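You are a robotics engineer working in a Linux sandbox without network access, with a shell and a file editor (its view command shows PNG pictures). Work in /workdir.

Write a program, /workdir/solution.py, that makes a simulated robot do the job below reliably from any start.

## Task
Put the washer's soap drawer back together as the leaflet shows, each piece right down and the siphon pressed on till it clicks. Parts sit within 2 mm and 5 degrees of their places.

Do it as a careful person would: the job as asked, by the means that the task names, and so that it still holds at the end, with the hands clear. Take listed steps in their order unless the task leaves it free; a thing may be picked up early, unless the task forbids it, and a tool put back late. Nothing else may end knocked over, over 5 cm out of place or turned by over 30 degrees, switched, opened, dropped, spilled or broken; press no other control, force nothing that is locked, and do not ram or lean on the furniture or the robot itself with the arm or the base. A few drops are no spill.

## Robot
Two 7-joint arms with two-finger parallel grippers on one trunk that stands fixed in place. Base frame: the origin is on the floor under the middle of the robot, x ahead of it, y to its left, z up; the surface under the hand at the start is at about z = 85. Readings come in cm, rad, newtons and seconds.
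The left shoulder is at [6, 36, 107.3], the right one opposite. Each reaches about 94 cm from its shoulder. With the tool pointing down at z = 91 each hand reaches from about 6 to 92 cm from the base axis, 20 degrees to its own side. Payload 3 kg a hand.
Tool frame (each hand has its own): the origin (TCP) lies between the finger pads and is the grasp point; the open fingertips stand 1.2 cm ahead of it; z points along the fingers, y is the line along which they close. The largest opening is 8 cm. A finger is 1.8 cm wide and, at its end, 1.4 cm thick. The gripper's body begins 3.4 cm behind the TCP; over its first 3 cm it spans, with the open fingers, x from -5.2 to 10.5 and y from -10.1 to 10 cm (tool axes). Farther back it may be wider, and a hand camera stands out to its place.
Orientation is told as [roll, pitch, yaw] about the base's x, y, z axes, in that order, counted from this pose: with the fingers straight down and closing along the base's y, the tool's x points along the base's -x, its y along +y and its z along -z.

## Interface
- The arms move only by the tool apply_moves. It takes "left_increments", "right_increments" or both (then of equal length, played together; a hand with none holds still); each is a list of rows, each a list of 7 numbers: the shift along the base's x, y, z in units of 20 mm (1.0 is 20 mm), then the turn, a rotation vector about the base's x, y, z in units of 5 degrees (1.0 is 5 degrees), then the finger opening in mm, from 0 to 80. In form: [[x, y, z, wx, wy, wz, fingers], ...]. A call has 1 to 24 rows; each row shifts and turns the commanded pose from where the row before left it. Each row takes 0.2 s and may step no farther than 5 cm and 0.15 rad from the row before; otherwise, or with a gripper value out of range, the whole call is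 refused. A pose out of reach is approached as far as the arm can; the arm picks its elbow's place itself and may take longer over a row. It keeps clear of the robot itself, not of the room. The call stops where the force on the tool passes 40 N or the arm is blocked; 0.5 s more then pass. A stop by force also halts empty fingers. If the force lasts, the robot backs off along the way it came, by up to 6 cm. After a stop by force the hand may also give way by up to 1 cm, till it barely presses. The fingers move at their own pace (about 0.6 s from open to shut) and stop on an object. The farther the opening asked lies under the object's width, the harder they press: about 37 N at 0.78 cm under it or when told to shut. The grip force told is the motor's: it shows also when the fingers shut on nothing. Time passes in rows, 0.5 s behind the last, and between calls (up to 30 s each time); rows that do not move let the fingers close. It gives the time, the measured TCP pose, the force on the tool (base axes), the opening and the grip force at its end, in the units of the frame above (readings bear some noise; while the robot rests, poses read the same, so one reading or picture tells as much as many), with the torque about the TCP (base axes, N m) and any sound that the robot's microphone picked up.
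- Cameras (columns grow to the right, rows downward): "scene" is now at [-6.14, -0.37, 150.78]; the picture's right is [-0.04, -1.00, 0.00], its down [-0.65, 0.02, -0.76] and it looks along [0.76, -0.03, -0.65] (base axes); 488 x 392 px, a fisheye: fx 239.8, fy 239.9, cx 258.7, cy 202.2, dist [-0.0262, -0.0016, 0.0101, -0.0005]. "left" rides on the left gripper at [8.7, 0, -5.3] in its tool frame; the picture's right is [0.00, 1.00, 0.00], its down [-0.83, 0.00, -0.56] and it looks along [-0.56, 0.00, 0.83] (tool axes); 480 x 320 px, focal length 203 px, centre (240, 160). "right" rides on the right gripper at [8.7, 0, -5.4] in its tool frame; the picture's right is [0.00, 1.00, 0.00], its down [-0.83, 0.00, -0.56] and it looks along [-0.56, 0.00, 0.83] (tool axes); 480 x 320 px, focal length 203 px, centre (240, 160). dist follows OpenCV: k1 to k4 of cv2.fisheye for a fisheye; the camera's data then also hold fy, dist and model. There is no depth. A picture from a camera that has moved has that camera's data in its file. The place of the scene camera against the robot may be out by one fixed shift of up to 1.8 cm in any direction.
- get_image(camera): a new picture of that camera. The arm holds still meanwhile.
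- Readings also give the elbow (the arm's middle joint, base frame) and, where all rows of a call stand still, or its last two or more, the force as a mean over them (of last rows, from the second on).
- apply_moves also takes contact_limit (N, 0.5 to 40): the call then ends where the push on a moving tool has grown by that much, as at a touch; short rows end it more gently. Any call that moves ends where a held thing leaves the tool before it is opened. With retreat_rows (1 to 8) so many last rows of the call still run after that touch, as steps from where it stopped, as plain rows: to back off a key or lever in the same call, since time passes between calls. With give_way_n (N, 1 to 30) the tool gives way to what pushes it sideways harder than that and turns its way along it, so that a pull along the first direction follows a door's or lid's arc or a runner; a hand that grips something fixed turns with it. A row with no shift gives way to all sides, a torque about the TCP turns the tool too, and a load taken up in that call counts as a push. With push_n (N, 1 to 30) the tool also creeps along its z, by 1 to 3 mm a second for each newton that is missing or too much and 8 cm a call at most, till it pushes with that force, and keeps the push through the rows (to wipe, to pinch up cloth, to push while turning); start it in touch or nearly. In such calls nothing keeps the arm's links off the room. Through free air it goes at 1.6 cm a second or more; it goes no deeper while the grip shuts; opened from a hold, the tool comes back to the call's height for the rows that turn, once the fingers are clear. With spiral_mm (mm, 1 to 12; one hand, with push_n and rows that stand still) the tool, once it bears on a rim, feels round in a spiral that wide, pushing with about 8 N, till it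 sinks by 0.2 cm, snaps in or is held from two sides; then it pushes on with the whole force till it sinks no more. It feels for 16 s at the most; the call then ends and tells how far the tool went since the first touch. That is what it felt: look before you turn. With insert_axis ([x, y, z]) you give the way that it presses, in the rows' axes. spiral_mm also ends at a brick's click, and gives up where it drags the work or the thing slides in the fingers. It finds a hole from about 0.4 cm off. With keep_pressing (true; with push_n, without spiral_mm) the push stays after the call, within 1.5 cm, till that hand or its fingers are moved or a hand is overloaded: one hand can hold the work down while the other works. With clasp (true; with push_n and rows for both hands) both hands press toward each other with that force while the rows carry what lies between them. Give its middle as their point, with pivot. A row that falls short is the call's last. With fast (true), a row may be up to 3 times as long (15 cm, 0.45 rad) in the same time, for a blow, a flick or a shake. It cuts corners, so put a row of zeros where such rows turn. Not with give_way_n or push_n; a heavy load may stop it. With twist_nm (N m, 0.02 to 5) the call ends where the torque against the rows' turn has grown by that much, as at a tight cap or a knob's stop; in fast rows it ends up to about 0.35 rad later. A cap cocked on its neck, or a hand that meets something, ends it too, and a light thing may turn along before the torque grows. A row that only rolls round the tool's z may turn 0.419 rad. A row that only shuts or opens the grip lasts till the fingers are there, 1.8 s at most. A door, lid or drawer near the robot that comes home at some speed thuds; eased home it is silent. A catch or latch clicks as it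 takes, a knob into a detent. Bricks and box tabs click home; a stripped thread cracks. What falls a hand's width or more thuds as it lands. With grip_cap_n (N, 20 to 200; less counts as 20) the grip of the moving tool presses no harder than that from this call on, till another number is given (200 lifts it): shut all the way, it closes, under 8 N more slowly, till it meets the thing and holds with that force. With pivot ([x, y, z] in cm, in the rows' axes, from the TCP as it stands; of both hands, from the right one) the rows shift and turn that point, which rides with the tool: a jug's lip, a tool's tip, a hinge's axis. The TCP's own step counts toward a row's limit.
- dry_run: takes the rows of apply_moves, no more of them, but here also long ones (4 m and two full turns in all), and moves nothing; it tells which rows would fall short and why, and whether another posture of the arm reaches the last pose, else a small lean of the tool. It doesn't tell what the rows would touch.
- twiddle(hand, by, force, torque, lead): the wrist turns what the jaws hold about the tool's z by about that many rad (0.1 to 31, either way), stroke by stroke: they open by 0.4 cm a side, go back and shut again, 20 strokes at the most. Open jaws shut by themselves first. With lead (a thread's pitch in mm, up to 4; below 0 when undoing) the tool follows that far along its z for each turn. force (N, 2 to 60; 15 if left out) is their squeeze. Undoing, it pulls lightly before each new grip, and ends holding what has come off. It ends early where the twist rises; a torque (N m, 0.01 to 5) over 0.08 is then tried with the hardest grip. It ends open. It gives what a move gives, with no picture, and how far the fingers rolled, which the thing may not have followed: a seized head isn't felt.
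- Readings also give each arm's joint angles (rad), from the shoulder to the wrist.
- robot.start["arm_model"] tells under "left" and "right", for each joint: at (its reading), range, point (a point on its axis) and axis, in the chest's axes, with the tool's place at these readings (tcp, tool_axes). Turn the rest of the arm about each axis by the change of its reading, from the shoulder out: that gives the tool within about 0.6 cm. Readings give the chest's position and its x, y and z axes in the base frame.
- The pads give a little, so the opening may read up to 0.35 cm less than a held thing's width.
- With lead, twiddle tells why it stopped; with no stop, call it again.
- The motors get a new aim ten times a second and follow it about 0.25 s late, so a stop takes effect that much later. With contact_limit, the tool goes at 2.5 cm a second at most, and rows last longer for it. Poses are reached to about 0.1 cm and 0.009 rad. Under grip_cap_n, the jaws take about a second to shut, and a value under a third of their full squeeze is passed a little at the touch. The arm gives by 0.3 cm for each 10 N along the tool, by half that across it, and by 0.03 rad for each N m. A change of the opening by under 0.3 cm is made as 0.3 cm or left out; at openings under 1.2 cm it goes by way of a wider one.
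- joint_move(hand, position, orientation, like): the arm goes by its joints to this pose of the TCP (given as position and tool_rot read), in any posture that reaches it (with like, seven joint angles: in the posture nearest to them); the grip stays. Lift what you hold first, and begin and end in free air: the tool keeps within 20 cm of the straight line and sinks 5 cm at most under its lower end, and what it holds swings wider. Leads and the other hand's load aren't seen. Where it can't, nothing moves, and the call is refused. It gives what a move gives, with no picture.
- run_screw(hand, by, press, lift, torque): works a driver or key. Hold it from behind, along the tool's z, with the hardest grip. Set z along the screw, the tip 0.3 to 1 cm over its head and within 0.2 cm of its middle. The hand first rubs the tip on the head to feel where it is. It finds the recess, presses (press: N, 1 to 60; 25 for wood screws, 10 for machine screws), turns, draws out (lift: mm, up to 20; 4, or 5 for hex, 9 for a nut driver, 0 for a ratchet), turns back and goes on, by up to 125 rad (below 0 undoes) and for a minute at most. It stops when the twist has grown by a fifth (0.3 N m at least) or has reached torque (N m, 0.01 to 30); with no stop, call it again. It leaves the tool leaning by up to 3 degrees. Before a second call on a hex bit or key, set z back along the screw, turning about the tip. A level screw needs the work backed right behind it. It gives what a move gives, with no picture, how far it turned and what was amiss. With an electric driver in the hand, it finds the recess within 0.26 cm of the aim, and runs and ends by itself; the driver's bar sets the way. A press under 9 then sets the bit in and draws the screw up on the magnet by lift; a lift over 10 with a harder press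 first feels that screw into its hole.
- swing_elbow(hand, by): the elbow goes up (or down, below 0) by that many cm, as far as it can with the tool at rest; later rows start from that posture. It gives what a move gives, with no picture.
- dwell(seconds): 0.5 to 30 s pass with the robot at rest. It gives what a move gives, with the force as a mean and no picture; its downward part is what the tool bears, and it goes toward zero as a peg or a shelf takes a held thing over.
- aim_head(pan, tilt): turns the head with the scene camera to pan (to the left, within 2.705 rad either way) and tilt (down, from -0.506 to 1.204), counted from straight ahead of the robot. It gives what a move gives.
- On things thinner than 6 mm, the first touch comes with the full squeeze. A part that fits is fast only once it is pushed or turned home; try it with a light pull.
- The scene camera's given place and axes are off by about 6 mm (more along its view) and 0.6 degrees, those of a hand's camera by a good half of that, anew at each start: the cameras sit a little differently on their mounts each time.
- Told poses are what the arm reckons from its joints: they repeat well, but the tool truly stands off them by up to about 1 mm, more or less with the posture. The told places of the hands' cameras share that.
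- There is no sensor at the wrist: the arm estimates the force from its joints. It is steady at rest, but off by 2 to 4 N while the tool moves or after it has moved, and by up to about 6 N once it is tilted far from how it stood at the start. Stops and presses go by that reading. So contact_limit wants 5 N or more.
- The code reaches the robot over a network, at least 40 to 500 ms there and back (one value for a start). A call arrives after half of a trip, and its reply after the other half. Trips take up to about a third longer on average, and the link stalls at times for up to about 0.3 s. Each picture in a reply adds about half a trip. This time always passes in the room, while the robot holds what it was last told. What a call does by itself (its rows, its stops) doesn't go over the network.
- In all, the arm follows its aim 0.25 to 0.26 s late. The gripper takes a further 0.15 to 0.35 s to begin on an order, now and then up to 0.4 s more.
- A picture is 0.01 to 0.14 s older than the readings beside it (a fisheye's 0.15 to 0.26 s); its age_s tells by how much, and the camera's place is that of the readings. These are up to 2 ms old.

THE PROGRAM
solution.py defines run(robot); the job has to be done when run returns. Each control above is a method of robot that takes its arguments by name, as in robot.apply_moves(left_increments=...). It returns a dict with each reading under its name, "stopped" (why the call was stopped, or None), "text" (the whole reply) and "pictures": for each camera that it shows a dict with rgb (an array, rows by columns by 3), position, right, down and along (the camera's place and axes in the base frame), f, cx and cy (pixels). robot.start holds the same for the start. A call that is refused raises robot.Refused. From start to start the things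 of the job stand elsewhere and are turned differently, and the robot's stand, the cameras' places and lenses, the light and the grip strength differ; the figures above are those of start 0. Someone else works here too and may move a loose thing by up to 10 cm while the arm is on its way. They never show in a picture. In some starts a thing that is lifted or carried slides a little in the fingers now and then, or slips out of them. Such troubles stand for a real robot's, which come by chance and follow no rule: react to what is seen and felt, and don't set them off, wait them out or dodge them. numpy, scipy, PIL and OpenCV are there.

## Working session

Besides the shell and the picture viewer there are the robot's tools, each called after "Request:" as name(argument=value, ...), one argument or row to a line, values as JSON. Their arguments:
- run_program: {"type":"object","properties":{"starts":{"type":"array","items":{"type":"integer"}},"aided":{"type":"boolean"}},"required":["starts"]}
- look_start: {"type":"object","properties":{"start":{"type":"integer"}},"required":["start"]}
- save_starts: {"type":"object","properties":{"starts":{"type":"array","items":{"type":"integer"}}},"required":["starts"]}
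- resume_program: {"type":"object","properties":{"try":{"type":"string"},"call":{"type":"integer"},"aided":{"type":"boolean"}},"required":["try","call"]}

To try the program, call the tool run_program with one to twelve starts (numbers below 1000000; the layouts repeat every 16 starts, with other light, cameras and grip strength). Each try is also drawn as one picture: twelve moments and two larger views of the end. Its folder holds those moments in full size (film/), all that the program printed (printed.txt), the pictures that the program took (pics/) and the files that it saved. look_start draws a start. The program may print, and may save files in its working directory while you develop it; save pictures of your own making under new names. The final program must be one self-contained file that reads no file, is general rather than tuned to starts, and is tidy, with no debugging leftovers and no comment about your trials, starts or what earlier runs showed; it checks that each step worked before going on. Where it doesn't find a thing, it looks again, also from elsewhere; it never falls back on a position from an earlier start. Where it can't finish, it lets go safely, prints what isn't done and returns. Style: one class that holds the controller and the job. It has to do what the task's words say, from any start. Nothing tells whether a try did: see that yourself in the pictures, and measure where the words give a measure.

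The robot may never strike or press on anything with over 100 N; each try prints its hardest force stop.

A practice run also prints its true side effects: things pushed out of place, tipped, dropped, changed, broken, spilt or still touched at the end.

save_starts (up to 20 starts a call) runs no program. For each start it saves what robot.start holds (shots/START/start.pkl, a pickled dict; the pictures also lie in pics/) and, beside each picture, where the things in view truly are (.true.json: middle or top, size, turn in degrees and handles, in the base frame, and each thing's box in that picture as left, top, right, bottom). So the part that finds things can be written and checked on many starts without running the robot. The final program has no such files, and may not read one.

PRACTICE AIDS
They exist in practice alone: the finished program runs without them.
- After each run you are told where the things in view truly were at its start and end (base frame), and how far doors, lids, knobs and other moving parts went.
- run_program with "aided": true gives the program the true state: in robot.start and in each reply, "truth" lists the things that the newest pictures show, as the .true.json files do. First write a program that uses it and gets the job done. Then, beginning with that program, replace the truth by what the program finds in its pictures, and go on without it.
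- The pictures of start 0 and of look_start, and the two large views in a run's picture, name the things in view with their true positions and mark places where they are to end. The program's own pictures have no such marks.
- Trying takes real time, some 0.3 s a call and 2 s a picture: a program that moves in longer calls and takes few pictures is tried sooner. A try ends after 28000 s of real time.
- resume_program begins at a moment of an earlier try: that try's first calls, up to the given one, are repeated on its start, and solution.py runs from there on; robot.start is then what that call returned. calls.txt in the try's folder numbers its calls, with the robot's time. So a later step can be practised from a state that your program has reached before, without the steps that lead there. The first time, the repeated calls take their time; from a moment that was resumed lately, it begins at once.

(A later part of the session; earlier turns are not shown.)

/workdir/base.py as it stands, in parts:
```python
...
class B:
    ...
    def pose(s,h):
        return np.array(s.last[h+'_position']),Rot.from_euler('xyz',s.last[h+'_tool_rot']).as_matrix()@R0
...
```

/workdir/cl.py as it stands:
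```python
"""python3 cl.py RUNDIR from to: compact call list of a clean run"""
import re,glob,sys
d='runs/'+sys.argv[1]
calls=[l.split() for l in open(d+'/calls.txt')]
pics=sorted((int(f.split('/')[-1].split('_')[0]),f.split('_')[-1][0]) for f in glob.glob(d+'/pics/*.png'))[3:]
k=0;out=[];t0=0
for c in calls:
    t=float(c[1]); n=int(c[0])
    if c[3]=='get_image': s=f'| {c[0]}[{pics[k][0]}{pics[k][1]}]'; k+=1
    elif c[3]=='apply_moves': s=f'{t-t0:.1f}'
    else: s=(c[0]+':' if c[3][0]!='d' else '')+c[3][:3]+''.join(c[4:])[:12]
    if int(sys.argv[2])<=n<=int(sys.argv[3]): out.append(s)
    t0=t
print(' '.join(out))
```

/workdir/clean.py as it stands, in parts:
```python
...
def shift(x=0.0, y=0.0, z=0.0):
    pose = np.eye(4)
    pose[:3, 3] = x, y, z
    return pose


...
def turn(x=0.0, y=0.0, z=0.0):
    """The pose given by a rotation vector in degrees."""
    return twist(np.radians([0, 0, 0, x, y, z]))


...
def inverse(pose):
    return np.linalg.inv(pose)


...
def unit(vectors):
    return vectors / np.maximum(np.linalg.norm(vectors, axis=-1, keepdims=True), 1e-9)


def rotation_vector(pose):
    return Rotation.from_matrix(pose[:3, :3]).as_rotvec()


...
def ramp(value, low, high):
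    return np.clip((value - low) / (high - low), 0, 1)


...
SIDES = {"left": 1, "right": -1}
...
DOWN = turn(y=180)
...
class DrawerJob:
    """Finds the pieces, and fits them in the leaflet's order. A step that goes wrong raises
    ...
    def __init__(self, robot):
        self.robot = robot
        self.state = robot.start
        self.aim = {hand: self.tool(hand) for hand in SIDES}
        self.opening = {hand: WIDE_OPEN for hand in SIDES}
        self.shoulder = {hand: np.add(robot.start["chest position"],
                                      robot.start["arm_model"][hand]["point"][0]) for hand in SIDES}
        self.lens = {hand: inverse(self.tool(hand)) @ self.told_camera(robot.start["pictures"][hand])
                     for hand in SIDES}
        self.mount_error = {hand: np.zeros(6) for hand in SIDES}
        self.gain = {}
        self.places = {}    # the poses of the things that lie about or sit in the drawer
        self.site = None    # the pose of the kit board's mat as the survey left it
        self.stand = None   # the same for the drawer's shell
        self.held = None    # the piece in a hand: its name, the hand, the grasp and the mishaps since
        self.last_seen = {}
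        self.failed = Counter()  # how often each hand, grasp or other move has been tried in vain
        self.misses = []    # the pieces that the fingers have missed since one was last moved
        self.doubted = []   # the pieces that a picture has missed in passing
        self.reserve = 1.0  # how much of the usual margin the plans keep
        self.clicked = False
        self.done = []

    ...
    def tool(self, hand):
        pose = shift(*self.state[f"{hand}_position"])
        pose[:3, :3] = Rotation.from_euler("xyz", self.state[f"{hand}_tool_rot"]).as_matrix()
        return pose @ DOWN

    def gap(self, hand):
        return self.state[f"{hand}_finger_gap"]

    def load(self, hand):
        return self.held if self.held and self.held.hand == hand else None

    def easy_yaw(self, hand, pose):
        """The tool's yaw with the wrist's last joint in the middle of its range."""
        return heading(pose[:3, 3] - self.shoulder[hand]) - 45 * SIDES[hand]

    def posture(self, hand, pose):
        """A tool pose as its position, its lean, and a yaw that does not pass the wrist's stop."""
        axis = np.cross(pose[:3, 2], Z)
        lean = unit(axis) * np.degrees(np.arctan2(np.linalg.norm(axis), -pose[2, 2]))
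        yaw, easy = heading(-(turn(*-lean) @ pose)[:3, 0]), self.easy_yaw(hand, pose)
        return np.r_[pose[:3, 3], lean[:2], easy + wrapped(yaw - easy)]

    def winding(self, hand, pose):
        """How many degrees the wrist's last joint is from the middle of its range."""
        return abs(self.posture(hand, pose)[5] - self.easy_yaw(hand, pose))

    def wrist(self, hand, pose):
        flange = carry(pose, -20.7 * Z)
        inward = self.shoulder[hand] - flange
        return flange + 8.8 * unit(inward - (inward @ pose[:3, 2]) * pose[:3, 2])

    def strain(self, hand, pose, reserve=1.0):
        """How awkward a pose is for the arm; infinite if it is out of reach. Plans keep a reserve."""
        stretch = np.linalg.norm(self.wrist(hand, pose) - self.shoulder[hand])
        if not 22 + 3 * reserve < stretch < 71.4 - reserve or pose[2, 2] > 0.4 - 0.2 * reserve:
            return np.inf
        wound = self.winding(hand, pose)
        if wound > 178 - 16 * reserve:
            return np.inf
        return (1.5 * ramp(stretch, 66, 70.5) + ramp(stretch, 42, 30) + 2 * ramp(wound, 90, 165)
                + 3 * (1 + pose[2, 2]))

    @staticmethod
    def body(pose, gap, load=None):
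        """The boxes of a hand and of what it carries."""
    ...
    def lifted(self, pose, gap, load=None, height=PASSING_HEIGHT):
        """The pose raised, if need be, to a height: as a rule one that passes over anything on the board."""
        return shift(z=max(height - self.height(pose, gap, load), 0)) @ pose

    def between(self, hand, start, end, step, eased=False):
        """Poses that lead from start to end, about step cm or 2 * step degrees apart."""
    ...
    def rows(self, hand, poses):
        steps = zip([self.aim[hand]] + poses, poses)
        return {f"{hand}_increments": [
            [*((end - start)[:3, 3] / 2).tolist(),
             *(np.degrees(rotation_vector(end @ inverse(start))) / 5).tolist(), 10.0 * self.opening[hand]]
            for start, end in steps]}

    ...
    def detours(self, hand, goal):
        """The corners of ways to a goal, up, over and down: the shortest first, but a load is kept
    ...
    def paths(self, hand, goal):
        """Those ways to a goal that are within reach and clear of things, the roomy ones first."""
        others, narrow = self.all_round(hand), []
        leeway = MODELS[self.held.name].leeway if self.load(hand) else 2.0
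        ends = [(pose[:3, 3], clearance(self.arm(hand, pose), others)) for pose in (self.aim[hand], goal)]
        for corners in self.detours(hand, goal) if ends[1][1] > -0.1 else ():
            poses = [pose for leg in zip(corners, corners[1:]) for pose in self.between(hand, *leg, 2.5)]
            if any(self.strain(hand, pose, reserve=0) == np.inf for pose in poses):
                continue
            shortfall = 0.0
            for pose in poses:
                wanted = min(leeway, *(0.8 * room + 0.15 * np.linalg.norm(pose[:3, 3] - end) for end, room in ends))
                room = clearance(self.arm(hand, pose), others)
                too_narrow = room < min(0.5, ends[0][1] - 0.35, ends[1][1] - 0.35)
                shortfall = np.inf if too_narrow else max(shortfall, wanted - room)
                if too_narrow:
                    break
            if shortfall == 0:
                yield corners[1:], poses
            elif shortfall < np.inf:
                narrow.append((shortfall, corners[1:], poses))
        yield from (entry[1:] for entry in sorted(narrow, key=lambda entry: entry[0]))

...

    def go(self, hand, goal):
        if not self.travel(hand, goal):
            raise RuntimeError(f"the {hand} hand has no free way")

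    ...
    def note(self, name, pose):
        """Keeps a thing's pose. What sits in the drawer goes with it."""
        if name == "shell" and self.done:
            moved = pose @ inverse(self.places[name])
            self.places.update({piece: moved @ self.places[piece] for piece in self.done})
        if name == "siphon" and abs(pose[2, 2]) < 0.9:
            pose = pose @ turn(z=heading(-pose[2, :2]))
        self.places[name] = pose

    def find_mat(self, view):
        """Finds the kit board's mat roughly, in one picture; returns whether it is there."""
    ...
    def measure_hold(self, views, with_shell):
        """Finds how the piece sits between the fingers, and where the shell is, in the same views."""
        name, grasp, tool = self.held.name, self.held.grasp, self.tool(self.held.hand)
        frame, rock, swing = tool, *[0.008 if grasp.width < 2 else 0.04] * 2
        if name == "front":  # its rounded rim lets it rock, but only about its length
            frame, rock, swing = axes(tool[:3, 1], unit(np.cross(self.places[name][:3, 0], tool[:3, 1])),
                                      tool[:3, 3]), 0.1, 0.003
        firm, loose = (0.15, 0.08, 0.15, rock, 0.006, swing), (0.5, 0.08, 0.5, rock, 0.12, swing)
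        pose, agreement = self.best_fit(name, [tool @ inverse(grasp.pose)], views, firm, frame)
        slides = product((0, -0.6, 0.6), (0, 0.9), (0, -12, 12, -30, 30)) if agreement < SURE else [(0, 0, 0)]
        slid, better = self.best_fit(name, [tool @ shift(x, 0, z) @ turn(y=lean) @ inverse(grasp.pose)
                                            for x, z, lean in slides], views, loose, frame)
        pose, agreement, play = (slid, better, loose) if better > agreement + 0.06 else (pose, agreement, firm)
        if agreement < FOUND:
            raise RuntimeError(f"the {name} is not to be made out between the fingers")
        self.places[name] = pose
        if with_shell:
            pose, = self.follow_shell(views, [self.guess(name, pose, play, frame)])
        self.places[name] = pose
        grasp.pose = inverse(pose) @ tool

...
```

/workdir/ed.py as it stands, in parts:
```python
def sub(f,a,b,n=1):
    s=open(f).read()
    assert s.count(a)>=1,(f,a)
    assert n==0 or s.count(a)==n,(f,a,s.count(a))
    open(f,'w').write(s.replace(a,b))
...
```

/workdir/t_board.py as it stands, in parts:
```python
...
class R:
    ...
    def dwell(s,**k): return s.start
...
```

```bash
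cd /workdir && python3 cl.py 035_start6256 140 206; sed -n 120,175p src/dev.py; sed -n 170,205p runs/035_start6256/calls.txt | cut -c1-160
```

```text
5.1 2.0 dry 4.9 1.2 | 145[174r] 2.5 dry 1.2 1.9 | 150[180r] dry 5.7 1.4 | 154[184r] dry 3.6 | 157[188r] dry 5.7 1.4 | 161[192r] 9.2 dry 1.6 5.7 2.1 1.4 1.3 | 169[201r] 2.3 1.2 2.5 2.1 2.0 1.5 1.7 dry 5.7 1.6 2.3 dry 5.6 1.5 | 184[218l] | 185[219r] 2.8 2.4 dry 1.5 5.8 2.2 dry 5.4 1.9 dry 6.3 2.5 1.3 | 199[234l] | 200[235r] 2.9 1.3 dry dry dry dry
        print(f"#{self.robot.n} t={self.state['time']:.0f} UNTWIST {hand}", np.degrees(self.state[f"{hand}_joint angles"]))
        super().untwist(hand)
        print("   now", np.degrees(self.state[f"{hand}_joint angles"]), self.state["text"][-200:].replace("\n", " "))

    def move(self, hand, goal, step=3.0):
        poses = self.between(hand, self.aim[hand], goal, step, eased=True)
        length = np.linalg.norm((goal - self.aim[hand])[:3, 3])
        if not hasattr(self, "dice"):
            self.dice, self.drops = np.random.default_rng(int(abs(self.robot.start["head pan, tilt"][0]) * 1e4)), []
        if (self.load(hand) and self.drops.count(self.held.name) < 1 and len(self.drops) < 3
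                and self.dice.random() < CHAOS * length / 40):
            self.drops.append(self.held.name)
            self.play(hand, poses[:self.dice.integers(1, len(poses) + 1)])
            print(f"#{self.robot.n} t={self.state['time']:.0f} CHAOS drop {self.held.name} at", carry(inverse(self.places["mat"]), self.middle(self.held.name)))
            self.set_fingers(hand, min(self.held.grasp.width + 1.2, 8))
            self.play(hand, [self.aim[hand]] * 3)
            self.set_fingers(hand, 0.0)
            self.play(hand, [self.aim[hand]] * 3)
        super().move(hand, goal, step)

    def search(self, name):
        print(f"#{self.robot.n} t={self.state['time']:.0f} SEARCH {name}")
        super().search(name)


def run(robot):
    import builtins
    rec = Recorder(robot)
    t0 = time.process_time()
    out, told = open("dev.txt", "w"), []

    def both(*a, **k):
        builtins.print(*a, file=out, flush=True)
        line = " ".join(map(str, a))
        if not line.startswith(("#", " ")) and line not in told:
            told.append(line)
            builtins.print(f"[{rec.n}]", line[:110] if "Traceback" not in line else line)
    globals()["print"] = both
    try:
        if RESUME:
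            import base64
            rec.start, (cam, state, readings, rec.truth), rec.n = pickle.loads(base64.b64decode(RESUME))
            rec.log += rec.log[:1] * rec.n
            job = Dev(rec)
            vars(job).update(state, state=readings, failed=Counter(), survey=lambda *a: None, site=state.get("site", state["places"]["mat"]),
                             stand=state.get("stand", STAND))
            job.run()
        else:
            Dev(rec).run()
    except Exception:
        print(traceback.format_exc())
    print("cpu", round(time.process_time() - t0), "calls", rec.n, "pictures", sum(l[0] == "get_image" for l in rec.log))
    if True:
        pickle.dump(rec.snaps, open("snaps.pkl", "wb"))
        slim = [(n, k, dict(o, pictures={c: dict(p, rgb=None) for c, p in (o.get("pictures") or {}).items()})) for n, k, o in rec.log]
        pickle.dump(slim, open("log.pkl", "wb"))
170 355.3 s apply_moves
171 356.5 s apply_moves
172 359.0 s apply_moves
173 361.1 s apply_moves
174 363.1 s apply_moves
175 364.6 s apply_moves
176 366.3 s apply_moves
177 367.2 s dry_run
178 372.9 s apply_moves
179 374.5 s apply_moves
180 376.8 s apply_moves
181 377.2 s dry_run
182 382.8 s apply_moves
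183 384.3 s apply_moves
184 384.6 s get_image
185 385.2 s get_image
186 388.0 s apply_moves
187 390.4 s apply_moves
188 391.6 s dry_run
189 393.1 s apply_moves
190 398.9 s apply_moves
191 401.1 s apply_moves
192 401.6 s dry_run
193 407.0 s apply_moves
194 408.9 s apply_moves
195 409.3 s dry_run
196 415.6 s apply_moves
197 418.1 s apply_moves
198 419.4 s apply_moves
199 419.7 s get_image
200 420.3 s get_image
201 423.2 s apply_moves
202 424.5 s apply_moves
203 425.5 s dry_run
204 425.9 s dry_run
205 426.3 s dry_run
```

View /workdir/v/a.png

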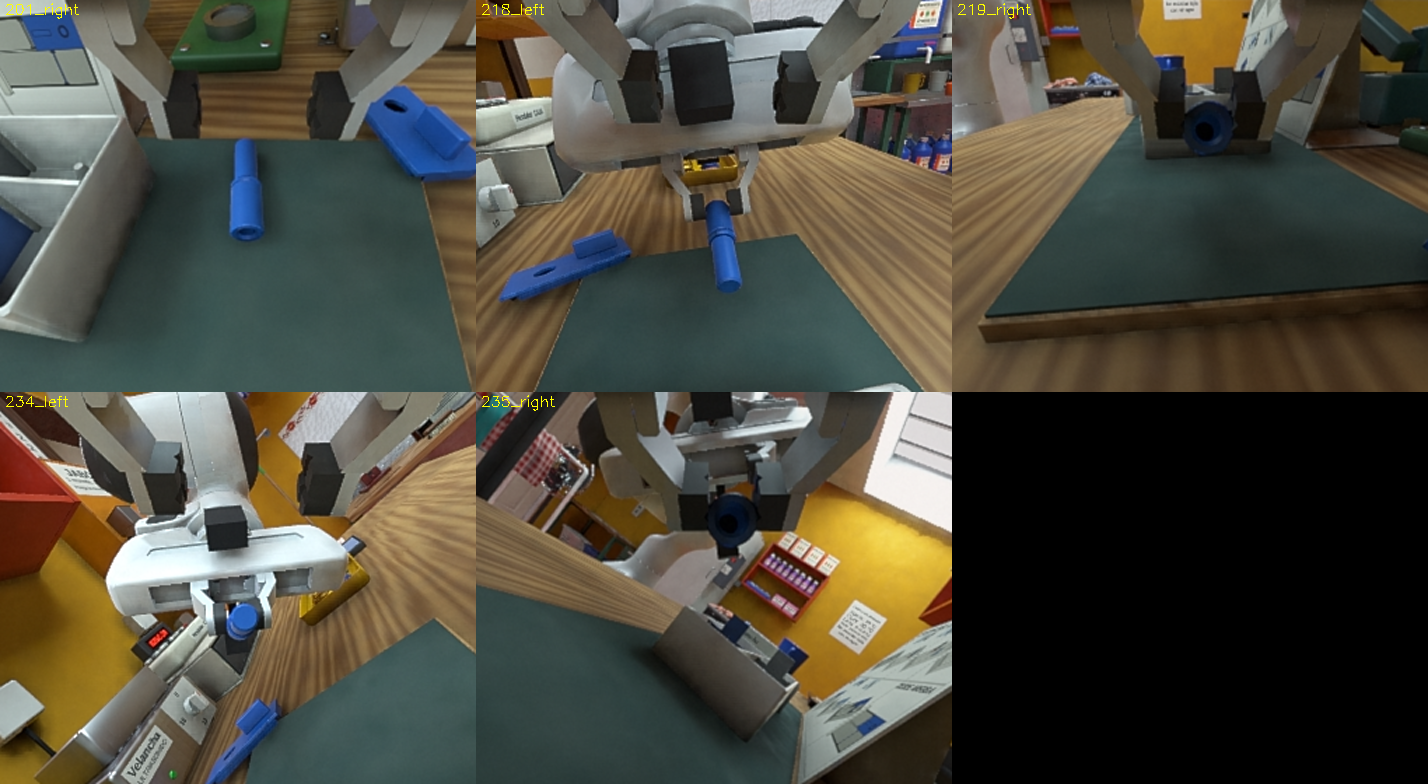

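```bash
cd /workdir && cat > probe.py <<'EOF'

def run(robot):
    np.set_printoptions(precision=1, suppress=True, linewidth=200)
    s = robot.dwell(seconds=0.5)
    print(robot.start["text"][-400:])
    for h in SIDES:
        print(h, s[h + "_position"], np.degrees(s[h + "_tool_rot"]), np.degrees(s[h + "_joint angles"]), s[h + "_elbow"])
    import pickle, base64
    j = DrawerJob.__new__(DrawerJob)
    j.robot, j.state, j.held, j.clicked = robot, s, None, False
    j.aim = {h: j.tool(h) for h in SIDES}
    j.opening = {"left": 3.2, "right": 0.0}
    j.shoulder = {h: np.array([6, 36 * SIDES[h], 107.3]) for h in SIDES}
    a = j.aim["left"]
    print(j.posture("left", a))
    upright = shift(*a[:3, 3]) @ turn(z=j.posture("left", a)[5]) @ DOWN
    for name, goal in dict(up=shift(z=6) @ a, back=a @ shift(z=-6), left=shift(y=10) @ a, fwd=shift(x=6) @ a, upright=shift(z=6) @ upright,
                           park=shift(35.5, 38, 106) @ DOWN, park2=shift(45, 38, 112) @ DOWN).items():
        t = robot.dry_run(**j.rows("left", j.between("left", a, goal, 5)[-24:]))["text"]
        print(name, t[:330].replace("\n", " "))
EOF
python3 - <<'EOF'
s=open('/workdir/clean.py').read()
s=s[:s.rindex('def run(robot):')]+open('/workdir/probe.py').read()
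open('/workdir/solution.py','w').write(s)
import pickle,numpy as np
st=pickle.load(open('/workdir/shots/0/start.pkl','rb'))
m=st['arm_model']['left']
print(m.keys() if hasattr(m,'keys') else type(m))
print([np.degrees(j['range']).round() for j in m['joints']] if 'joints' in m else m)
EOF
sed -n 1,60p src/b_see.py
```

```text
dict_keys(['at', 'range', 'point', 'axis', 'slides', 'tcp', 'tool_axes'])
{'at': [0.19879, -0.13893, 0.09756, 2.10906, 0.01431, 1.17007, 0.29007], 'range': [[-2.86234, 2.86234], [-1.72788, 1.72788], [-2.86234, 2.86234], [0.10472, 3.03687], [-2.86234, 2.86234], [-0.57596, 3.12414], [-3.64774, 2.07694]], 'point': [[6.0, 36.0, 0.0], [6.0, 36.0, 0.0], [1.71, 36.86, 31.3], [9.52, 34.47, 32.43], [46.46, 23.33, 25.08], [46.46, 23.33, 25.08], [54.91, 20.82, 14.39]], 'axis': [[0.0, 0.0, -1.0], [0.1974, 0.9803, 0.0], [0.1357, -0.0273, -0.9904], [0.2911, 0.9566, 0.0135], [-0.8827, 0.2631, 0.3893], [0.2858, 0.9583, 0.0002], [-0.0008, 0.0, 1.0]], 'slides': [False, False, False, False, False, False, False], 'tcp': [54.91, 20.82, 4.39], 'tool_axes': [[-1.0, -0.0002, -0.0008], [-0.0002, 1.0, 0.0], [0.0008, 0.0, -1.0]]}
class DrawerJob:
    """Finds the pieces, and fits them in the leaflet's order. A step that goes wrong raises
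    RuntimeError, and the piece is then taken up again from wherever it is."""

    def __init__(self, robot):
        self.robot = robot
        self.state = robot.start
        self.aim = {hand: self.tool(hand) for hand in SIDES}
        self.opening = {hand: WIDE_OPEN for hand in SIDES}
        self.shoulder = {hand: np.add(robot.start["chest position"],
                                      robot.start["arm_model"][hand]["point"][0]) for hand in SIDES}
        self.lens = {hand: inverse(self.tool(hand)) @ self.told_camera(robot.start["pictures"][hand])
                     for hand in SIDES}
        self.mount_error = {hand: np.zeros(6) for hand in SIDES}
        self.gain = {}
        self.places = {}    # the poses of the things that lie about or sit in the drawer
        self.site = None    # the pose of the kit board's mat as the survey left it
        self.stand = None   # the same for the drawer's shell
        self.held = None    # the piece in a hand: its name, the hand, the grasp and the mishaps since
        self.last_seen = {}
        self.failed = Counter()  # how often each hand, grasp or other move has been tried in vain
        self.misses = []    # the pieces that the fingers have missed since one was last moved
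        self.doubted = []   # the pieces that a picture has missed in passing
        self.reserve = 1.0  # how much of the usual margin the plans keep
        self.clicked = False
        self.done = []

    # ------------------------------------------------------------------------ pictures

    @staticmethod
    def told_camera(picture):
        left, _, right = np.linalg.svd(np.column_stack([picture[k] for k in ("right", "down", "along")]))
        pose = shift(*picture["position"])
        pose[:3, :3] = left @ right
        return pose

    def take_view(self, camera):
        """A new picture, with all that is needed to project into it."""
        picture = self.robot.get_image(camera=camera)["pictures"][camera]
        hands = [hand_boxes(self.tool(hand), self.gap(hand)) if hand != camera
                 else placed(self.tool(hand), fingers(self.gap(hand))) for hand in SIDES]
        view = Record(camera=camera, picture=picture, told=self.told_camera(picture),
                      error=np.zeros(6), hands=joined(hands))
        self.classify(view)
        return view

    def classify(self, view):
        """Marks how well each pixel matches each colour."""
        view.rgb = view.picture["rgb"].astype(np.float32) * self.gain.get(view.camera, np.float32(1))
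        red, green, blue = cv2.split(cv2.GaussianBlur(view.rgb, (0, 0), 0.7) + 3)
        red, blue = red / green, blue / green
        neutral = ramp(blue, 0.8, 0.88) * ramp(blue, 1.26, 1.16)
        pale = neutral * ramp(red, 0.75, 0.81) * ramp(red, 1.2, 1.1)
        mossy = neutral * ramp(red, 0.85, 0.78) * ramp(red, 0.45, 0.55)
        view.match = {"blue": ramp(blue, 1.13, 1.3) * ramp(red / blue, 0.72, 0.6),
                      "green": mossy * ramp(green, 12, 24) * ramp(green, 150, 125),
                      "white": np.maximum(pale * ramp(green, 45, 65), neutral * ramp(green, 140, 170)),
                      "grey": pale * ramp(green, 30, 45) * ramp(green - 90 * ramp(blue / red, 1.17, 1.28), 130, 100)}

    def balance_colours(self, views):
```

Request:
resume_program(
  try="035_start6256",
  call=202,
)

```text
start 6256: the program ran to its end; ended at 429 s after 8 calls; force stops 1, the hardest at 54 N; side effects: sd siphon is still touched; picture: runs/036_start6256/film.png
truly, at the start (base frame, cm): liquid gate middle [50.3, 11.5, 89.4], turned -90.0 degrees; drawer divider middle [58.8, 11.5, 89.4], turned -90.0 degrees; softener cover middle [66.2, -31.9, 86.8], turned 20.0 degrees; drawer front middle [49.9, 19.7, 89.6], turned 135.0 degrees; softener siphon middle [53.3, -24.9, 87.0], turned 168.0 degrees; button press lever middle [79.3, -20.1, 114.2], turned to -0.0 degrees (shut 0.0, open 45.0); laundry brush middle [51.0, 33.0, 87.1], turned -80.0 degrees; leaflet middle [71.7, 10.0, 99.7], turned -90.0 degrees; press ram middle [80.0, -17.0, 99.8], slid to -0.0 (shut 0.0, open 5.2); button blank middle [51.0, -53.0, 85.9], turned -90.0 degrees; ultrasonic timer middle [75.7, -41.5, 89.6], turned to 0.0 degrees (shut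 0.0, open 270.0); belt buckle middle [55.5, -54.0, 85.7], turned -90.0 degrees; soap drawer shell middle [55.5, -5.2, 88.6], turned -90.0 degrees; button blank middle [51.0, -57.0, 85.9], turned -90.0 degrees; button tray middle [53.0, -57.0, 86.2], turned -90.0 degrees; drawer kit board middle [55.5, -4.0, 86.2], turned -90.0 degrees
truly, at the end (base frame, cm): liquid gate middle [53.0, -8.4, 89.8], turned -90.0 degrees; drawer divider middle [58.3, -4.9, 89.8], turned -90.0 degrees; softener cover middle [66.3, -31.9, 86.8], turned 21.0 degrees; drawer front middle [49.9, 19.7, 89.6], turned 135.0 degrees; softener siphon middle [54.5, -25.6, 96.1], turned -145.0 degrees; soap drawer shell middle [55.4, -5.0, 88.6], turned -90.0 degrees; drawer kit board middle [55.5, -4.0, 86.2], turned -90.0 degrees; button blank middle [51.0, -53.0, 85.9], turned -90.0 degrees; press ram middle [80.0, -17.0, 99.8], slid to -0.0 (shut 0.0, open 5.2); belt buckle middle [55.5, -54.0, 85.7], turned -90.0 degrees; button tray middle [53.0, -57.0, 86.2], turned -90.0 degrees; button blank middle [51.0, -57.0, 85.9], turned -90.0 degrees; button press lever middle [79.3, -20.1, 114.2], turned to -0.0 degrees (shut 0.0, open 45.0); belt buckle middle [55.5, -60.0, 85.7], turned -90.0 degrees; button blank middle [51.0, -61.0, 85.9], turned -90.0 degrees; leaflet middle [71.7, 10.0, 99.7], turned -90.0 degrees
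truly, parts that move: button press lever turns from 0 (shut) to 45 (open) degrees: -0 at the start, -0 to -0 on the way, -0 at the end; press ram slides from 0 (shut) to 52 (open) mm: -0 at the start, -0 to -0 on the way, -0 at the end; ultrasonic timer turns from 0 (shut) to 270 (open) degrees: 0 at the start, 0 to 0 on the way, 0 at the end; laundry scale tare button slides from 0 (shut) to 2 (open) mm: -0 at the start, -0 to -0 on the way, -0 at the end; print key slides from 0 (shut) to 3 (open) mm: -0 at the start, -0 to -0 on the way, -0 at the end
4, 0.1]
right_finger_gap: 1.61
right_grip_force: 26.1
right_joint angles: [0.154, 0.215, -0.351, 2.262, 1.183, 1.367, -3.238]
right_elbow: [20.51, -36.59, 136.51]
left joints allow a turn about the tool's z of: [3.316, -2.793]
chest position: [0.01, 0.03, 107.32]
chest axes: [[1.0, 0.0, 0.0], [0.0, 1.0, -0.0001], [0.0, 0.0001, 1.0]]
head pan, tilt: [0.0, 0.721]
stops so far: 1, the hardest at 54 N
left [48.9, -20.44, 99.7] [  59.1  -33.6 -113.7] [ 94.1  38.9 -45.2 121.8   0.4 -32.7 -22.9] [10.11, 11.3, 128.3]
right [55.71, -28.82, 96.28] [-53.5 -40.1 154.2] [   8.8   12.3  -20.1  129.7   67.8   78.3 -185.5] [20.51, -36.59, 136.51]
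[ 48.9 -20.4  99.7 -43.3 -48.  -94.3]
up every row is in reach
back left hand would fall short: row 1, 2 (row 1: joint 6 at its end (1 is at the shoulder); short by 1.8 cm and 0.0 rad; another posture of the arm reaches the last pose)
left left hand would fall short: row 1, 2, 3 (row 1: joint 6 at its end (1 is at the shoulder); short by 3.1 cm and 0.0 rad; another posture of the arm reaches the last pose)
fwd every row is in reach
upright every row is in reach
park left hand would fall short: row 7 (row 7: the arm can't take that pose from this posture; short by 1.7 cm and 0.052 rad; another posture of the arm reaches the last pose)
park2 every row is in reach
```

```bash
cd /workdir && cp good_033.py solution.py && cat > t26.py <<'EOF'
import glob,re,numpy as np,collections,pickle
from clean import *
np.set_printoptions(precision=2,suppress=True,linewidth=200)
R=collections.defaultdict(list)
for f in glob.glob('runs/0[1-3]*/dev.txt'):
    if int(f[5:8])<19: continue
    for m in re.finditer(r'hold change \[(.*?)\] \[(.*?)\] \| (\w+)',open(f).read()):
        R[m[3]].append((np.linalg.norm(np.array(m[1].split(),float)),np.linalg.norm(np.array(m[2].split(),float))))
for k,v in R.items():
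    v=np.array(v); print(k,len(v),'shift',np.percentile(v[:,0],[50,80,90,95,100]),'turn',np.percentile(v[:,1],[50,80,90,95,100]),np.sort(v[:,1])[-8:])
j=DrawerJob.__new__(DrawerJob); j.shoulder={h:np.array([6,36*SIDES[h],107.3]) for h in SIDES}
P=[]
for f in glob.glob('runs/0[1-3]*/log.pkl'):
    if int(f[5:8])<19: continue
    for n,k,o in pickle.load(open(f,'rb')):
        if n=='apply_moves':
            h='left' if 'left_increments' in k else 'right'
            j.state=o; t=j.tool(h); w=j.wrist(h,t)-j.shoulder[h]
            P.append([t[:3,2]@unit(w),np.linalg.norm(w),*np.degrees(o[h+'_joint angles'])])
P=np.array(P); np.save('v/P.npy',P)
print(len(P),'joint ranges',P[:,2:].min(0),P[:,2:].max(0))
for lo in np.arange(-.8,.9,.1):
    s=P[(P[:,0]>=lo)&(P[:,0]<lo+.1)]
    if len(s): print(f'{lo:.1f}',len(s),'q6',np.percentile(s[:,7],[0,5,50,100]),'stretch',np.percentile(s[:,1],[0,50,100]))
t=shift(48.9,-20.4,99.7)@turn(-43.3,-48)@turn(z=-94.3)@DOWN; w=j.wrist('left',t)-j.shoulder['left']; print(t[:3,2]@unit(w),np.linalg.norm(w))
EOF
python3 t26.py
```

```text
gate 62 shift [0.12 0.2  0.4  0.67 1.11] turn [0.28 0.54 1.04 2.42 3.79] [0.74 1.07 1.1  1.94 2.44 2.69 2.89 3.79]
divider 57 shift [0.13 0.25 0.38 0.59 0.91] turn [ 0.24  0.49  1.91  2.42 13.12] [ 0.93  1.78  2.1   2.29  2.37  2.62  3.18 13.12]
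siphon 112 shift [0.15 0.44 0.74 0.86 1.3 ] turn [ 0.19  1.72  4.79  7.16 10.57] [ 6.82  6.98  7.38  7.97  8.71  9.43 10.09 10.57]
cover 79 shift [0.1  0.16 0.22 0.35 0.83] turn [ 0.37  0.63  2.89  9.   20.54] [ 2.91  4.11  7.13  8.97  9.27 11.05 16.85 20.54]
front 76 shift [0.13 0.25 0.46 0.54 1.12] turn [ 0.49  0.95  1.54  2.92 12.75] [ 1.69  1.77  2.18  2.73  3.48  6.38 10.65 12.75]
14651 joint ranges [-143.7   -78.09 -146.51   45.89 -134.87  -11.57 -209.7 ] [163.81  83.19 163.69 167.88 129.32 107.03 119.29]
-0.8 137 q6 [70.99 72.   79.58 91.27] stretch [34.03 39.69 48.62]
-0.7 327 q6 [61.82 64.15 69.9  97.92] stretch [28.01 37.65 66.36]
-0.6 1114 q6 [53.8  58.61 60.28 96.6 ] stretch [25.95 37.66 67.91]
-0.5 732 q6 [ 49.1   53.73  58.9  105.48] stretch [29.   40.05 66.85]
-0.4 1271 q6 [ 42.23  49.5   61.19 107.03] stretch [24.09 51.99 69.96]
-0.3 2175 q6 [36.61 43.85 57.41 91.21] stretch [26.7  53.86 70.66]
-0.2 2531 q6 [29.68 40.62 56.72 89.9 ] stretch [26.2  58.33 70.56]
-0.1 2115 q6 [24.69 34.21 50.08 87.32] stretch [28.8  57.1  70.42]
-0.0 1403 q6 [20.68 28.71 42.   83.31] stretch [27.05 55.33 69.73]
0.1 1013 q6 [12.38 23.49 38.9  67.9 ] stretch [26.48 54.56 70.88]
0.2 840 q6 [13.01 16.5  33.8  56.61] stretch [34.13 54.91 70.89]
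0.3 435 q6 [ 5.1   8.42 33.29 56.61] stretch [26.28 52.11 70.6 ]
0.4 235 q6 [-2.12  1.49 25.32 65.37] stretch [26.47 61.4  68.63]
0.5 196 q6 [-9.   -4.81 18.39 63.88] stretch [27.89 61.31 68.42]
0.6 72 q6 [-11.57  -9.56  18.19  83.19] stretch [28.07 36.69 68.24]
0.7 35 q6 [-5.5  -5.42 59.19 75.29] stretch [29.07 37.19 52.64]
0.8 3 q6 [37.87 37.87 37.87 37.87] stretch [33.34 33.35 33.35]
0.9322691518654287 48.78291702943949
```

```bash
cd /workdir && grep -l "no free way" runs/0[2-3]*/printed.txt | head -20; cat > p.py <<'EOF'
from ed import *
between(C,'''    def strain(self''','''    @staticmethod
    def body''','''    def strain(self, hand, pose, reserve=1.0):
        """How awkward a pose is for the arm; infinite if it is out of reach. Plans keep a reserve."""
        outward = self.wrist(hand, pose) - self.shoulder[hand]
        stretch, pointing = np.linalg.norm(outward), unit(outward) @ pose[:3, 2]
        if not 22 + 3 * reserve < stretch < 71.4 - reserve or pose[2, 2] > 0.4 - 0.2 * reserve:
            return np.inf
        wound = self.winding(hand, pose)
        if wound > 178 - 16 * reserve or pointing > 0.88 - 0.08 * reserve:
            return np.inf
        return (1.5 * ramp(stretch, 66, 70.5) + ramp(stretch, 42, 30) + 2 * ramp(wound, 90, 165)
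                + 2 * ramp(pointing, 0.6, 0.8) + 3 * (1 + pose[2, 2]))

''')
sub(C,'''        for corners in self.detours(hand, goal) if ends[1][1] > -0.1 else ():
            poses = [pose for leg in zip(corners, corners[1:]) for pose in self.between(hand, *leg, 2.5)]
            if any(self.strain(hand, pose, reserve=0) == np.inf for pose in poses):
''','''        for corners in self.detours(hand, goal) if ends[1][1] > -0.1 else ():
            poses = [pose for leg in zip(corners, corners[1:]) for pose in self.between(hand, *leg, 2.5)]
            strains = [self.strain(hand, pose, reserve=0) for pose in (self.aim[hand], *poses)]
            if np.inf in strains[np.isfinite(strains).argmax():]:  # it may start out of bounds, but not go there
''')
sub(C,'''    def go(self, hand, goal):
        if not self.travel(hand, goal):
''','''    def straighten(self, hand):
        """Raises a hand and sets it upright, which brings the wrist off its stops; returns whether it could."""
        x, y, z, _, _, yaw = self.posture(hand, self.aim[hand])
        for ahead, rise, angle in product((0, -6, 6), (3, 9), (self.easy_yaw(hand, self.aim[hand]), yaw)):
            upright = self.lifted(shift(x + ahead, y, z) @ turn(z=angle) @ DOWN, self.gap(hand), self.load(hand))
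            if self.travel(hand, shift(z=rise) @ upright):
                return True
        return False

    def go(self, hand, goal):
        if not (self.travel(hand, goal) or self.straighten(hand) and self.travel(hand, goal)):
''')
sub(D,'''        """Finds how the piece sits between the fingers, and where the shell is, in the same views."""
''','''        """Finds how the piece sits between the fingers, and where the shell is, in the same views.

        If it has slid far, the moves that were planned for it are no longer safe."""
''')
sub(D,'''        self.places[name] = pose
        grasp.pose = inverse(pose) @ tool
''','''        change = inverse(tool) @ pose @ grasp.pose
        self.places[name], grasp.pose = pose, inverse(pose) @ tool
        if np.linalg.norm(change[:3, 3]) > 1.5 or np.linalg.norm(rotation_vector(change)) > np.radians(10):
            raise RuntimeError(f"the {name} has slid in the fingers")
''')
EOF
PYTHONPATH=. python3 p.py && ./build.sh && cat > probe.py <<'EOF'

def run(robot):
    np.set_printoptions(precision=1, suppress=True, linewidth=200)
    s = robot.dwell(seconds=0.5)
    j = DrawerJob.__new__(DrawerJob)
    j.robot, j.state, j.held, j.clicked, j.done, j.last_seen = robot, s, None, False, [], {}
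    j.aim = {h: j.tool(h) for h in SIDES}
    j.opening = {"left": 3.2, "right": 0.0}
    j.shoulder = {h: np.array([6, 36 * SIDES[h], 107.3]) for h in SIDES}
    mat = shift(55.5, -4, 86.1)
    j.places = dict(mat=mat, shell=mat @ shift(y=-1), front=shift(49.9, 19.7, 86.1) @ turn(z=45))
    t = j.travel
    def travel(h, g):
        r = t(h, g)
        print("travel", j.posture(h, g), r, np.degrees(j.state[h + "_joint angles"]))
        return r
    j.travel = travel
    j.park("left")
EOF
python3 - <<'EOF'
s=open('/workdir/clean.py').read()
s=s[:s.rindex('def run(robot):')]+open('/workdir/probe.py').read()
open('/workdir/solution.py','w').write(s)
EOF
grep -n "def things" -A6 src/b_see.py src/c_move.py
```

```text
runs/025_start111/printed.txt
runs/028_start207/printed.txt
runs/035_start6256/printed.txt
1759 solution.py
src/b_see.py:95:    def things(self, without=(), colour=None):
src/b_see.py-96-        """The boxes of the things whose places are known, or of those of one colour."""
src/b_see.py-97-        return joined(placed(pose, MODELS[name].boxes) for name, pose in self.places.items()
src/b_see.py-98-                      if name != "mat" and name not in without and colour in (None, MODELS[name].colour))
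src/b_see.py-99-
src/b_see.py-100-    def hidden(self, view, name, points):
src/b_see.py-101-        """Which points the view cannot tell about: covered, or with a like colour behind them."""
```

Request:
resume_program(
  try="035_start6256",
  call=202,
)

```text
start 6256: the program crashed; ended at 426 s after 1 calls; force stops 0; side effects: sd siphon is still touched; picture: runs/037_start6256/film.png
truly, at the start (base frame, cm): liquid gate middle [50.3, 11.5, 89.4], turned -90.0 degrees; drawer divider middle [58.8, 11.5, 89.4], turned -90.0 degrees; softener cover middle [66.2, -31.9, 86.8], turned 20.0 degrees; drawer front middle [49.9, 19.7, 89.6], turned 135.0 degrees; softener siphon middle [53.3, -24.9, 87.0], turned 168.0 degrees; button press lever middle [79.3, -20.1, 114.2], turned to -0.0 degrees (shut 0.0, open 45.0); laundry brush middle [51.0, 33.0, 87.1], turned -80.0 degrees; leaflet middle [71.7, 10.0, 99.7], turned -90.0 degrees; press ram middle [80.0, -17.0, 99.8], slid to -0.0 (shut 0.0, open 5.2); button blank middle [51.0, -53.0, 85.9], turned -90.0 degrees; ultrasonic timer middle [75.7, -41.5, 89.6], turned to 0.0 degrees (shut 0.0, open 270.0); belt buckle middle [55.5, -54.0, 85.7], turned -90.0 degrees; soap drawer shell middle [55.5, -5.2, 88.6], turned -90.0 degrees; button blank middle [51.0, -57.0, 85.9], turned -90.0 degrees; button tray middle [53.0, -57.0, 86.2], turned -90.0 degrees; drawer kit board middle [55.5, -4.0, 86.2], turned -90.0 degrees
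truly, at the end (base frame, cm): liquid gate middle [53.0, -8.4, 89.8], turned -90.0 degrees; drawer divider middle [58.3, -4.9, 89.8], turned -90.0 degrees; softener cover middle [66.3, -31.9, 86.8], turned 21.0 degrees; drawer front middle [49.9, 19.7, 89.6], turned 135.0 degrees; softener siphon middle [54.5, -25.6, 96.1], turned -145.0 degrees; soap drawer shell middle [55.4, -5.0, 88.6], turned -90.0 degrees; drawer kit board middle [55.5, -4.0, 86.2], turned -90.0 degrees; ultrasonic timer middle [75.7, -41.5, 89.6], turned to 0.0 degrees (shut 0.0, open 270.0); button blank middle [51.0, -53.0, 85.9], turned -90.0 degrees; press ram middle [80.0, -17.0, 99.8], slid to -0.0 (shut 0.0, open 5.2); belt buckle middle [55.5, -54.0, 85.7], turned -90.0 degrees; button tray middle [53.0, -57.0, 86.2], turned -90.0 degrees; button blank middle [51.0, -57.0, 85.9], turned -90.0 degrees; button press lever middle [79.3, -20.1, 114.2], turned to -0.0 degrees (shut 0.0, open 45.0); belt buckle middle [55.5, -60.0, 85.7], turned -90.0 degrees; button blank middle [51.0, -61.0, 85.9], turned -90.0 degrees
truly, parts that move: button press lever turns from 0 (shut) to 45 (open) degrees: -0 at the start, -0 to -0 on the way, -0 at the end; press ram slides from 0 (shut) to 52 (open) mm: -0 at the start, -0 to -0 on the way, -0 at the end; ultrasonic timer turns from 0 (shut) to 270 (open) degrees: 0 at the start, 0 to 0 on the way, 0 at the end
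Traceback (most recent call last):
  File "solution.py", line 1775, in run
    j.park("left")
    ~~~~~~^^^^^^^^
  File "solution.py", line 994, in park
    self.go(hand, goal)
    ~~~~~~~^^^^^^^^^^^^
  File "solution.py", line 986, in go
    if not (self.travel(hand, goal) or self.straighten(hand) and self.travel(hand, goal)):
            ~~~~~~~~~~~^^^^^^^^^^^^
  File "solution.py", line 1771, in travel
    r = t(h, g)
  File "solution.py", line 969, in travel
    for corners, poses in islice(self.paths(hand, goal), 3):
                          ~~~~~~^^^^^^^^^^^^^^^^^^^^^^^^^^^
  File "solution.py", line 945, in paths
    others, narrow = self.all_round(hand), []
                     ~~~~~~~~~~~~~~^^^^^^
  File "solution.py", line 839, in all_round
    return joined([self.obstacles([load.name] if load else []), self.ground(),
                   ~~~~~~~~~~~~~~^^^^^^^^^^^^^^^^^^^^^^^^^^^^^
  File "solution.py", line 833, in obstacles
    return joined([self.beside_board(LEAFLET), self.beside_board(KEEP_OUT),
                   ~~~~~~~~~~~~~~~~~^^^^^^^^^
  File "solution.py", line 519, in beside_board
    return placed(self.places["mat"] if self.site is None else self.site, boxes)
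                                        ^^^^^^^^^
AttributeError: 'DrawerJob' object has no attribute 'site'. Did you mean: 'slide'?
```

```bash
cd /workdir && sed -i 's/^    t = j.travel/    j.site = mat\n    t = j.travel/' probe.py && python3 - <<'EOF'
s=open('/workdir/clean.py').read()
s=s[:s.rindex('def run(robot):')]+open('/workdir/probe.py').read()
open('/workdir/solution.py','w').write(s)
EOF
```

```text
(no output)
```

Request:
resume_program(
  try="035_start6256",
  call=202,
)

```text
start 6256: the program ran to its end; ended at 438 s after 9 calls; force stops 0; side effects: sd siphon is still touched; picture: runs/038_start6256/film.png
truly, at the start (base frame, cm): liquid gate middle [50.3, 11.5, 89.4], turned -90.0 degrees; drawer divider middle [58.8, 11.5, 89.4], turned -90.0 degrees; softener cover middle [66.2, -31.9, 86.8], turned 20.0 degrees; drawer front middle [49.9, 19.7, 89.6], turned 135.0 degrees; softener siphon middle [53.3, -24.9, 87.0], turned 168.0 degrees; button press lever middle [79.3, -20.1, 114.2], turned to -0.0 degrees (shut 0.0, open 45.0); laundry brush middle [51.0, 33.0, 87.1], turned -80.0 degrees; leaflet middle [71.7, 10.0, 99.7], turned -90.0 degrees; press ram middle [80.0, -17.0, 99.8], slid to -0.0 (shut 0.0, open 5.2); button blank middle [51.0, -53.0, 85.9], turned -90.0 degrees; ultrasonic timer middle [75.7, -41.5, 89.6], turned to 0.0 degrees (shut 0.0, open 270.0); belt buckle middle [55.5, -54.0, 85.7], turned -90.0 degrees; soap drawer shell middle [55.5, -5.2, 88.6], turned -90.0 degrees; button blank middle [51.0, -57.0, 85.9], turned -90.0 degrees; button tray middle [53.0, -57.0, 86.2], turned -90.0 degrees; drawer kit board middle [55.5, -4.0, 86.2], turned -90.0 degrees
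truly, at the end (base frame, cm): liquid gate middle [53.0, -8.4, 89.8], turned -90.0 degrees; drawer divider middle [58.3, -4.9, 89.8], turned -90.0 degrees; softener cover middle [66.3, -31.9, 86.8], turned 21.0 degrees; drawer front middle [49.9, 19.7, 89.6], turned 135.0 degrees; softener siphon middle [54.5, -25.6, 96.1], turned -145.0 degrees; ultrasonic timer middle [75.7, -41.5, 89.6], turned to 0.0 degrees (shut 0.0, open 270.0); laundry brush middle [51.0, 33.0, 87.1], turned -80.0 degrees; soap drawer shell middle [55.4, -5.0, 88.6], turned -90.0 degrees; button blank middle [51.0, -53.0, 85.9], turned -90.0 degrees; drawer kit board middle [55.5, -4.0, 86.2], turned -90.0 degrees; press ram middle [80.0, -17.0, 99.8], slid to -0.0 (shut 0.0, open 5.2); belt buckle middle [55.5, -54.0, 85.7], turned -90.0 degrees; laundry soap bar middle [51.0, 50.0, 86.7], turned -75.0 degrees; button tray middle [53.0, -57.0, 86.2], turned -90.0 degrees; button blank middle [51.0, -57.0, 85.9], turned -90.0 degrees; button press lever middle [79.3, -20.1, 114.2], turned to -0.0 degrees (shut 0.0, open 45.0)
truly, parts that move: button press lever turns from 0 (shut) to 45 (open) degrees: -0 at the start, -0 to -0 on the way, -0 at the end; press ram slides from 0 (shut) to 52 (open) mm: -0 at the start, -0 to -0 on the way, -0 at the end; ultrasonic timer turns from 0 (shut) to 270 (open) degrees: 0 at the start, 0 to 0 on the way, 0 at the end
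travel [ 35.5  38.  106.1   0.   -0.   -0. ] False [ 94.1  38.9 -45.2 121.8   0.4 -32.7 -22.9]
travel [ 48.9 -20.4 102.7  -0.    0.  -97.8] True [ 57.6  31.1  -6.3  80.9   3.3  68.  -46.4]
travel [ 35.5  38.  106.1   0.   -0.   -0. ] True [ 20.3 -50.9 -22.4 160.6 -18.3  69.   12.4]
```

```bash
cd /workdir && cp good_033.py solution.py; for s in 6188 6205 6222; do echo == $s; python3 cl.py 035_start$s 135 300 | sed 's/dry/d/g' | cut -c1-1500; done
```

```text
== 6188
d 3.4 | 137[166l] 2.2 1.2 2.8 2.0 2.0 1.4 1.6 d 1.3 1.8 2.6 1.4 2.3 2.0 1.8 2.3 d 2.0 | 156[187l] d 5.6 2.5 | 160[191l] d 3.6 | 163[195l] d 5.6 1.4 | 167[199l] 8.1 d 5.6 5.2 | 172[205l] 2.2 1.2 2.6 2.0 2.0 1.5 1.6 d 1.6 2.6 1.2 d 4.8 | 186[220r] | 187[221l] 1.7 1.2 3.8 3.3 2.0 1.8 d 4.8 2.3 d 1.8 | 199[234l] d 5.0 | 202[237l] d 5.6 1.4 | 206[242l] d 5.7 5.0 2.0 d 5.8 1.2 1.2 | 215[252r] 1.4 2.6 1.8 2.1 1.4 1.6 d 1.6 2.4 5.6 5.7 1.6 2.0 d 5.6 2.2 | 232[270l] | 233[271r] 2.8 1.6 3.2 2.2 1.4 2.3 2.0 d 1.2 5.6 2.8 d 1.2 1.9 1.2 1.8 d 5.6 2.8 1.2 | 254[294l] | 255[295r] 3.0 2.0 3.2 2.1 1.4 2.2 2.0 d 1.4 5.7 d 1.6 268:joi d 1.6 d 1.6 4.5 2.4 1.8 1.2 2.4 d 4.9 | 280[321r] | 281[322l] 1.8 1.2 2.8 3.0 1.5 1.4 1.4 1.4 1.5 1.4 2.8 1.8 d 4.8 2.4 d 1.3 2.6 | 300[343l]
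== 6205
| 135[162l] d 4.9 | 138[165l] d 5.5 1.3 | 142[170l] d 5.4 4.9 1.9 d 5.5 1.0 1.1 | 151[180r] 1.2 1.9 1.5 1.8 d 1.4 5.5 1.1 | 160[190r] d 3.5 | 163[193r] d 1.1 5.4 3.1 1.5 | 169[200r] d 1.5 5.5 1.8 1.1 | 175[206r] 8.0 d 1.3 5.5 3.4 1.7 1.1 | 183[215r] 1.1 2.3 1.9 2.3 1.3 1.4 d 1.7 3.5 1.4 2.1 d 5.5 1.7 1.1 | 199[233l] | 200[234r] 2.8 1.5 3.1 1.9 1.2 1.9 1.9 d 1.1 5.5 1.7 d 1.1 5.5 3.3 2.2 1.7 1.1 2.3 d 5.4 1.1 | 223[259r] | 224[260l] 3.6 | 226[262r] | 227[263l] 2.4 1.1 2.6 3.2 1.3 1.3 1.2 1.3 2.7 1.7 d 5.5 1.1 2.3 d 2.8 | 244[281l] d 5.5 1.3 | 248[285l] d 4.9 | 251[289l] d 4.3 2.1 d 4.3 1.1 | 258[296r] 2.0 1.1 2.5 1.6 1.9 1.3 1.5 d 1.5 1.3 5.5 5.5 2.2 d 3.5 | 274[313l] | 275[314r] 1.7 | 277[316l] | 278[317r] 1.3 1.1 2.2 3.0 1.3 1.9 1.6 d 3.5 2.3 d 1.4 | 291[331r] d 5.1 | 294[334r] d 5.5 4.7 | 298[339r] d 5.5
== 6222
d 4.9 | 137[165l] d 5.5 1.4 | 141[170l] d 5.5 5.0 2.2 d 3.6 1.2 | 149[179r] 2.1 1.2 2.4 1.9 1.8 1.4 1.6 d 1.5 2.0 5.6 3.4 1.5 2.0 d 5.6 1.1 1.3 | 168[200l] | 169[201r] d 1.2 5.5 1.2 d 1.2 3.3 1.2 d 5.1 1.2 | 181[214l] | 182[215r] 2.9 1.1 3.2 2.2 1.3 2.0 1.9 d 1.2 5.1 d 1.8 195:joi d 1.8 d 1.6 5.5 3.8 2.4 1.7 1.1 2.2 d 4.8 | 208[244r] | 209[245l] 1.6 1.2 2.7 3.1 1.3 1.5 1.3 1.4 1.3 1.4 2.6 1.7 d 4.8 2.5 d 1.2 1.9 | 228[265l] d 5.7 1.3 | 232[269l] d 5.5 4.8 | 236[274l] d 4.5 2.2 d 3.8 1.1 | 243[281r] 2.1 1.1 2.6 2.0 2.0 1.3 1.5 d 1.1 2.2 2.6 3.0 d 3.6 | 258[298l] | 259[299r] 1.8 | 261[301l] | 262[302r] 1.5 1.1 2.4 2.9 1.4 1.9 1.8 d 3.6 2.1 d 1.4 | 275[315r] d 5.0 | 278[319r] d 5.5 4.9 | 282[323r] d 5.6 5.3 1.9 d 5.5 2.8 | 290[332l] 1.9 1.3 2.5 1.7 2.0 1.4 1.5 d 1.2 5.6
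```

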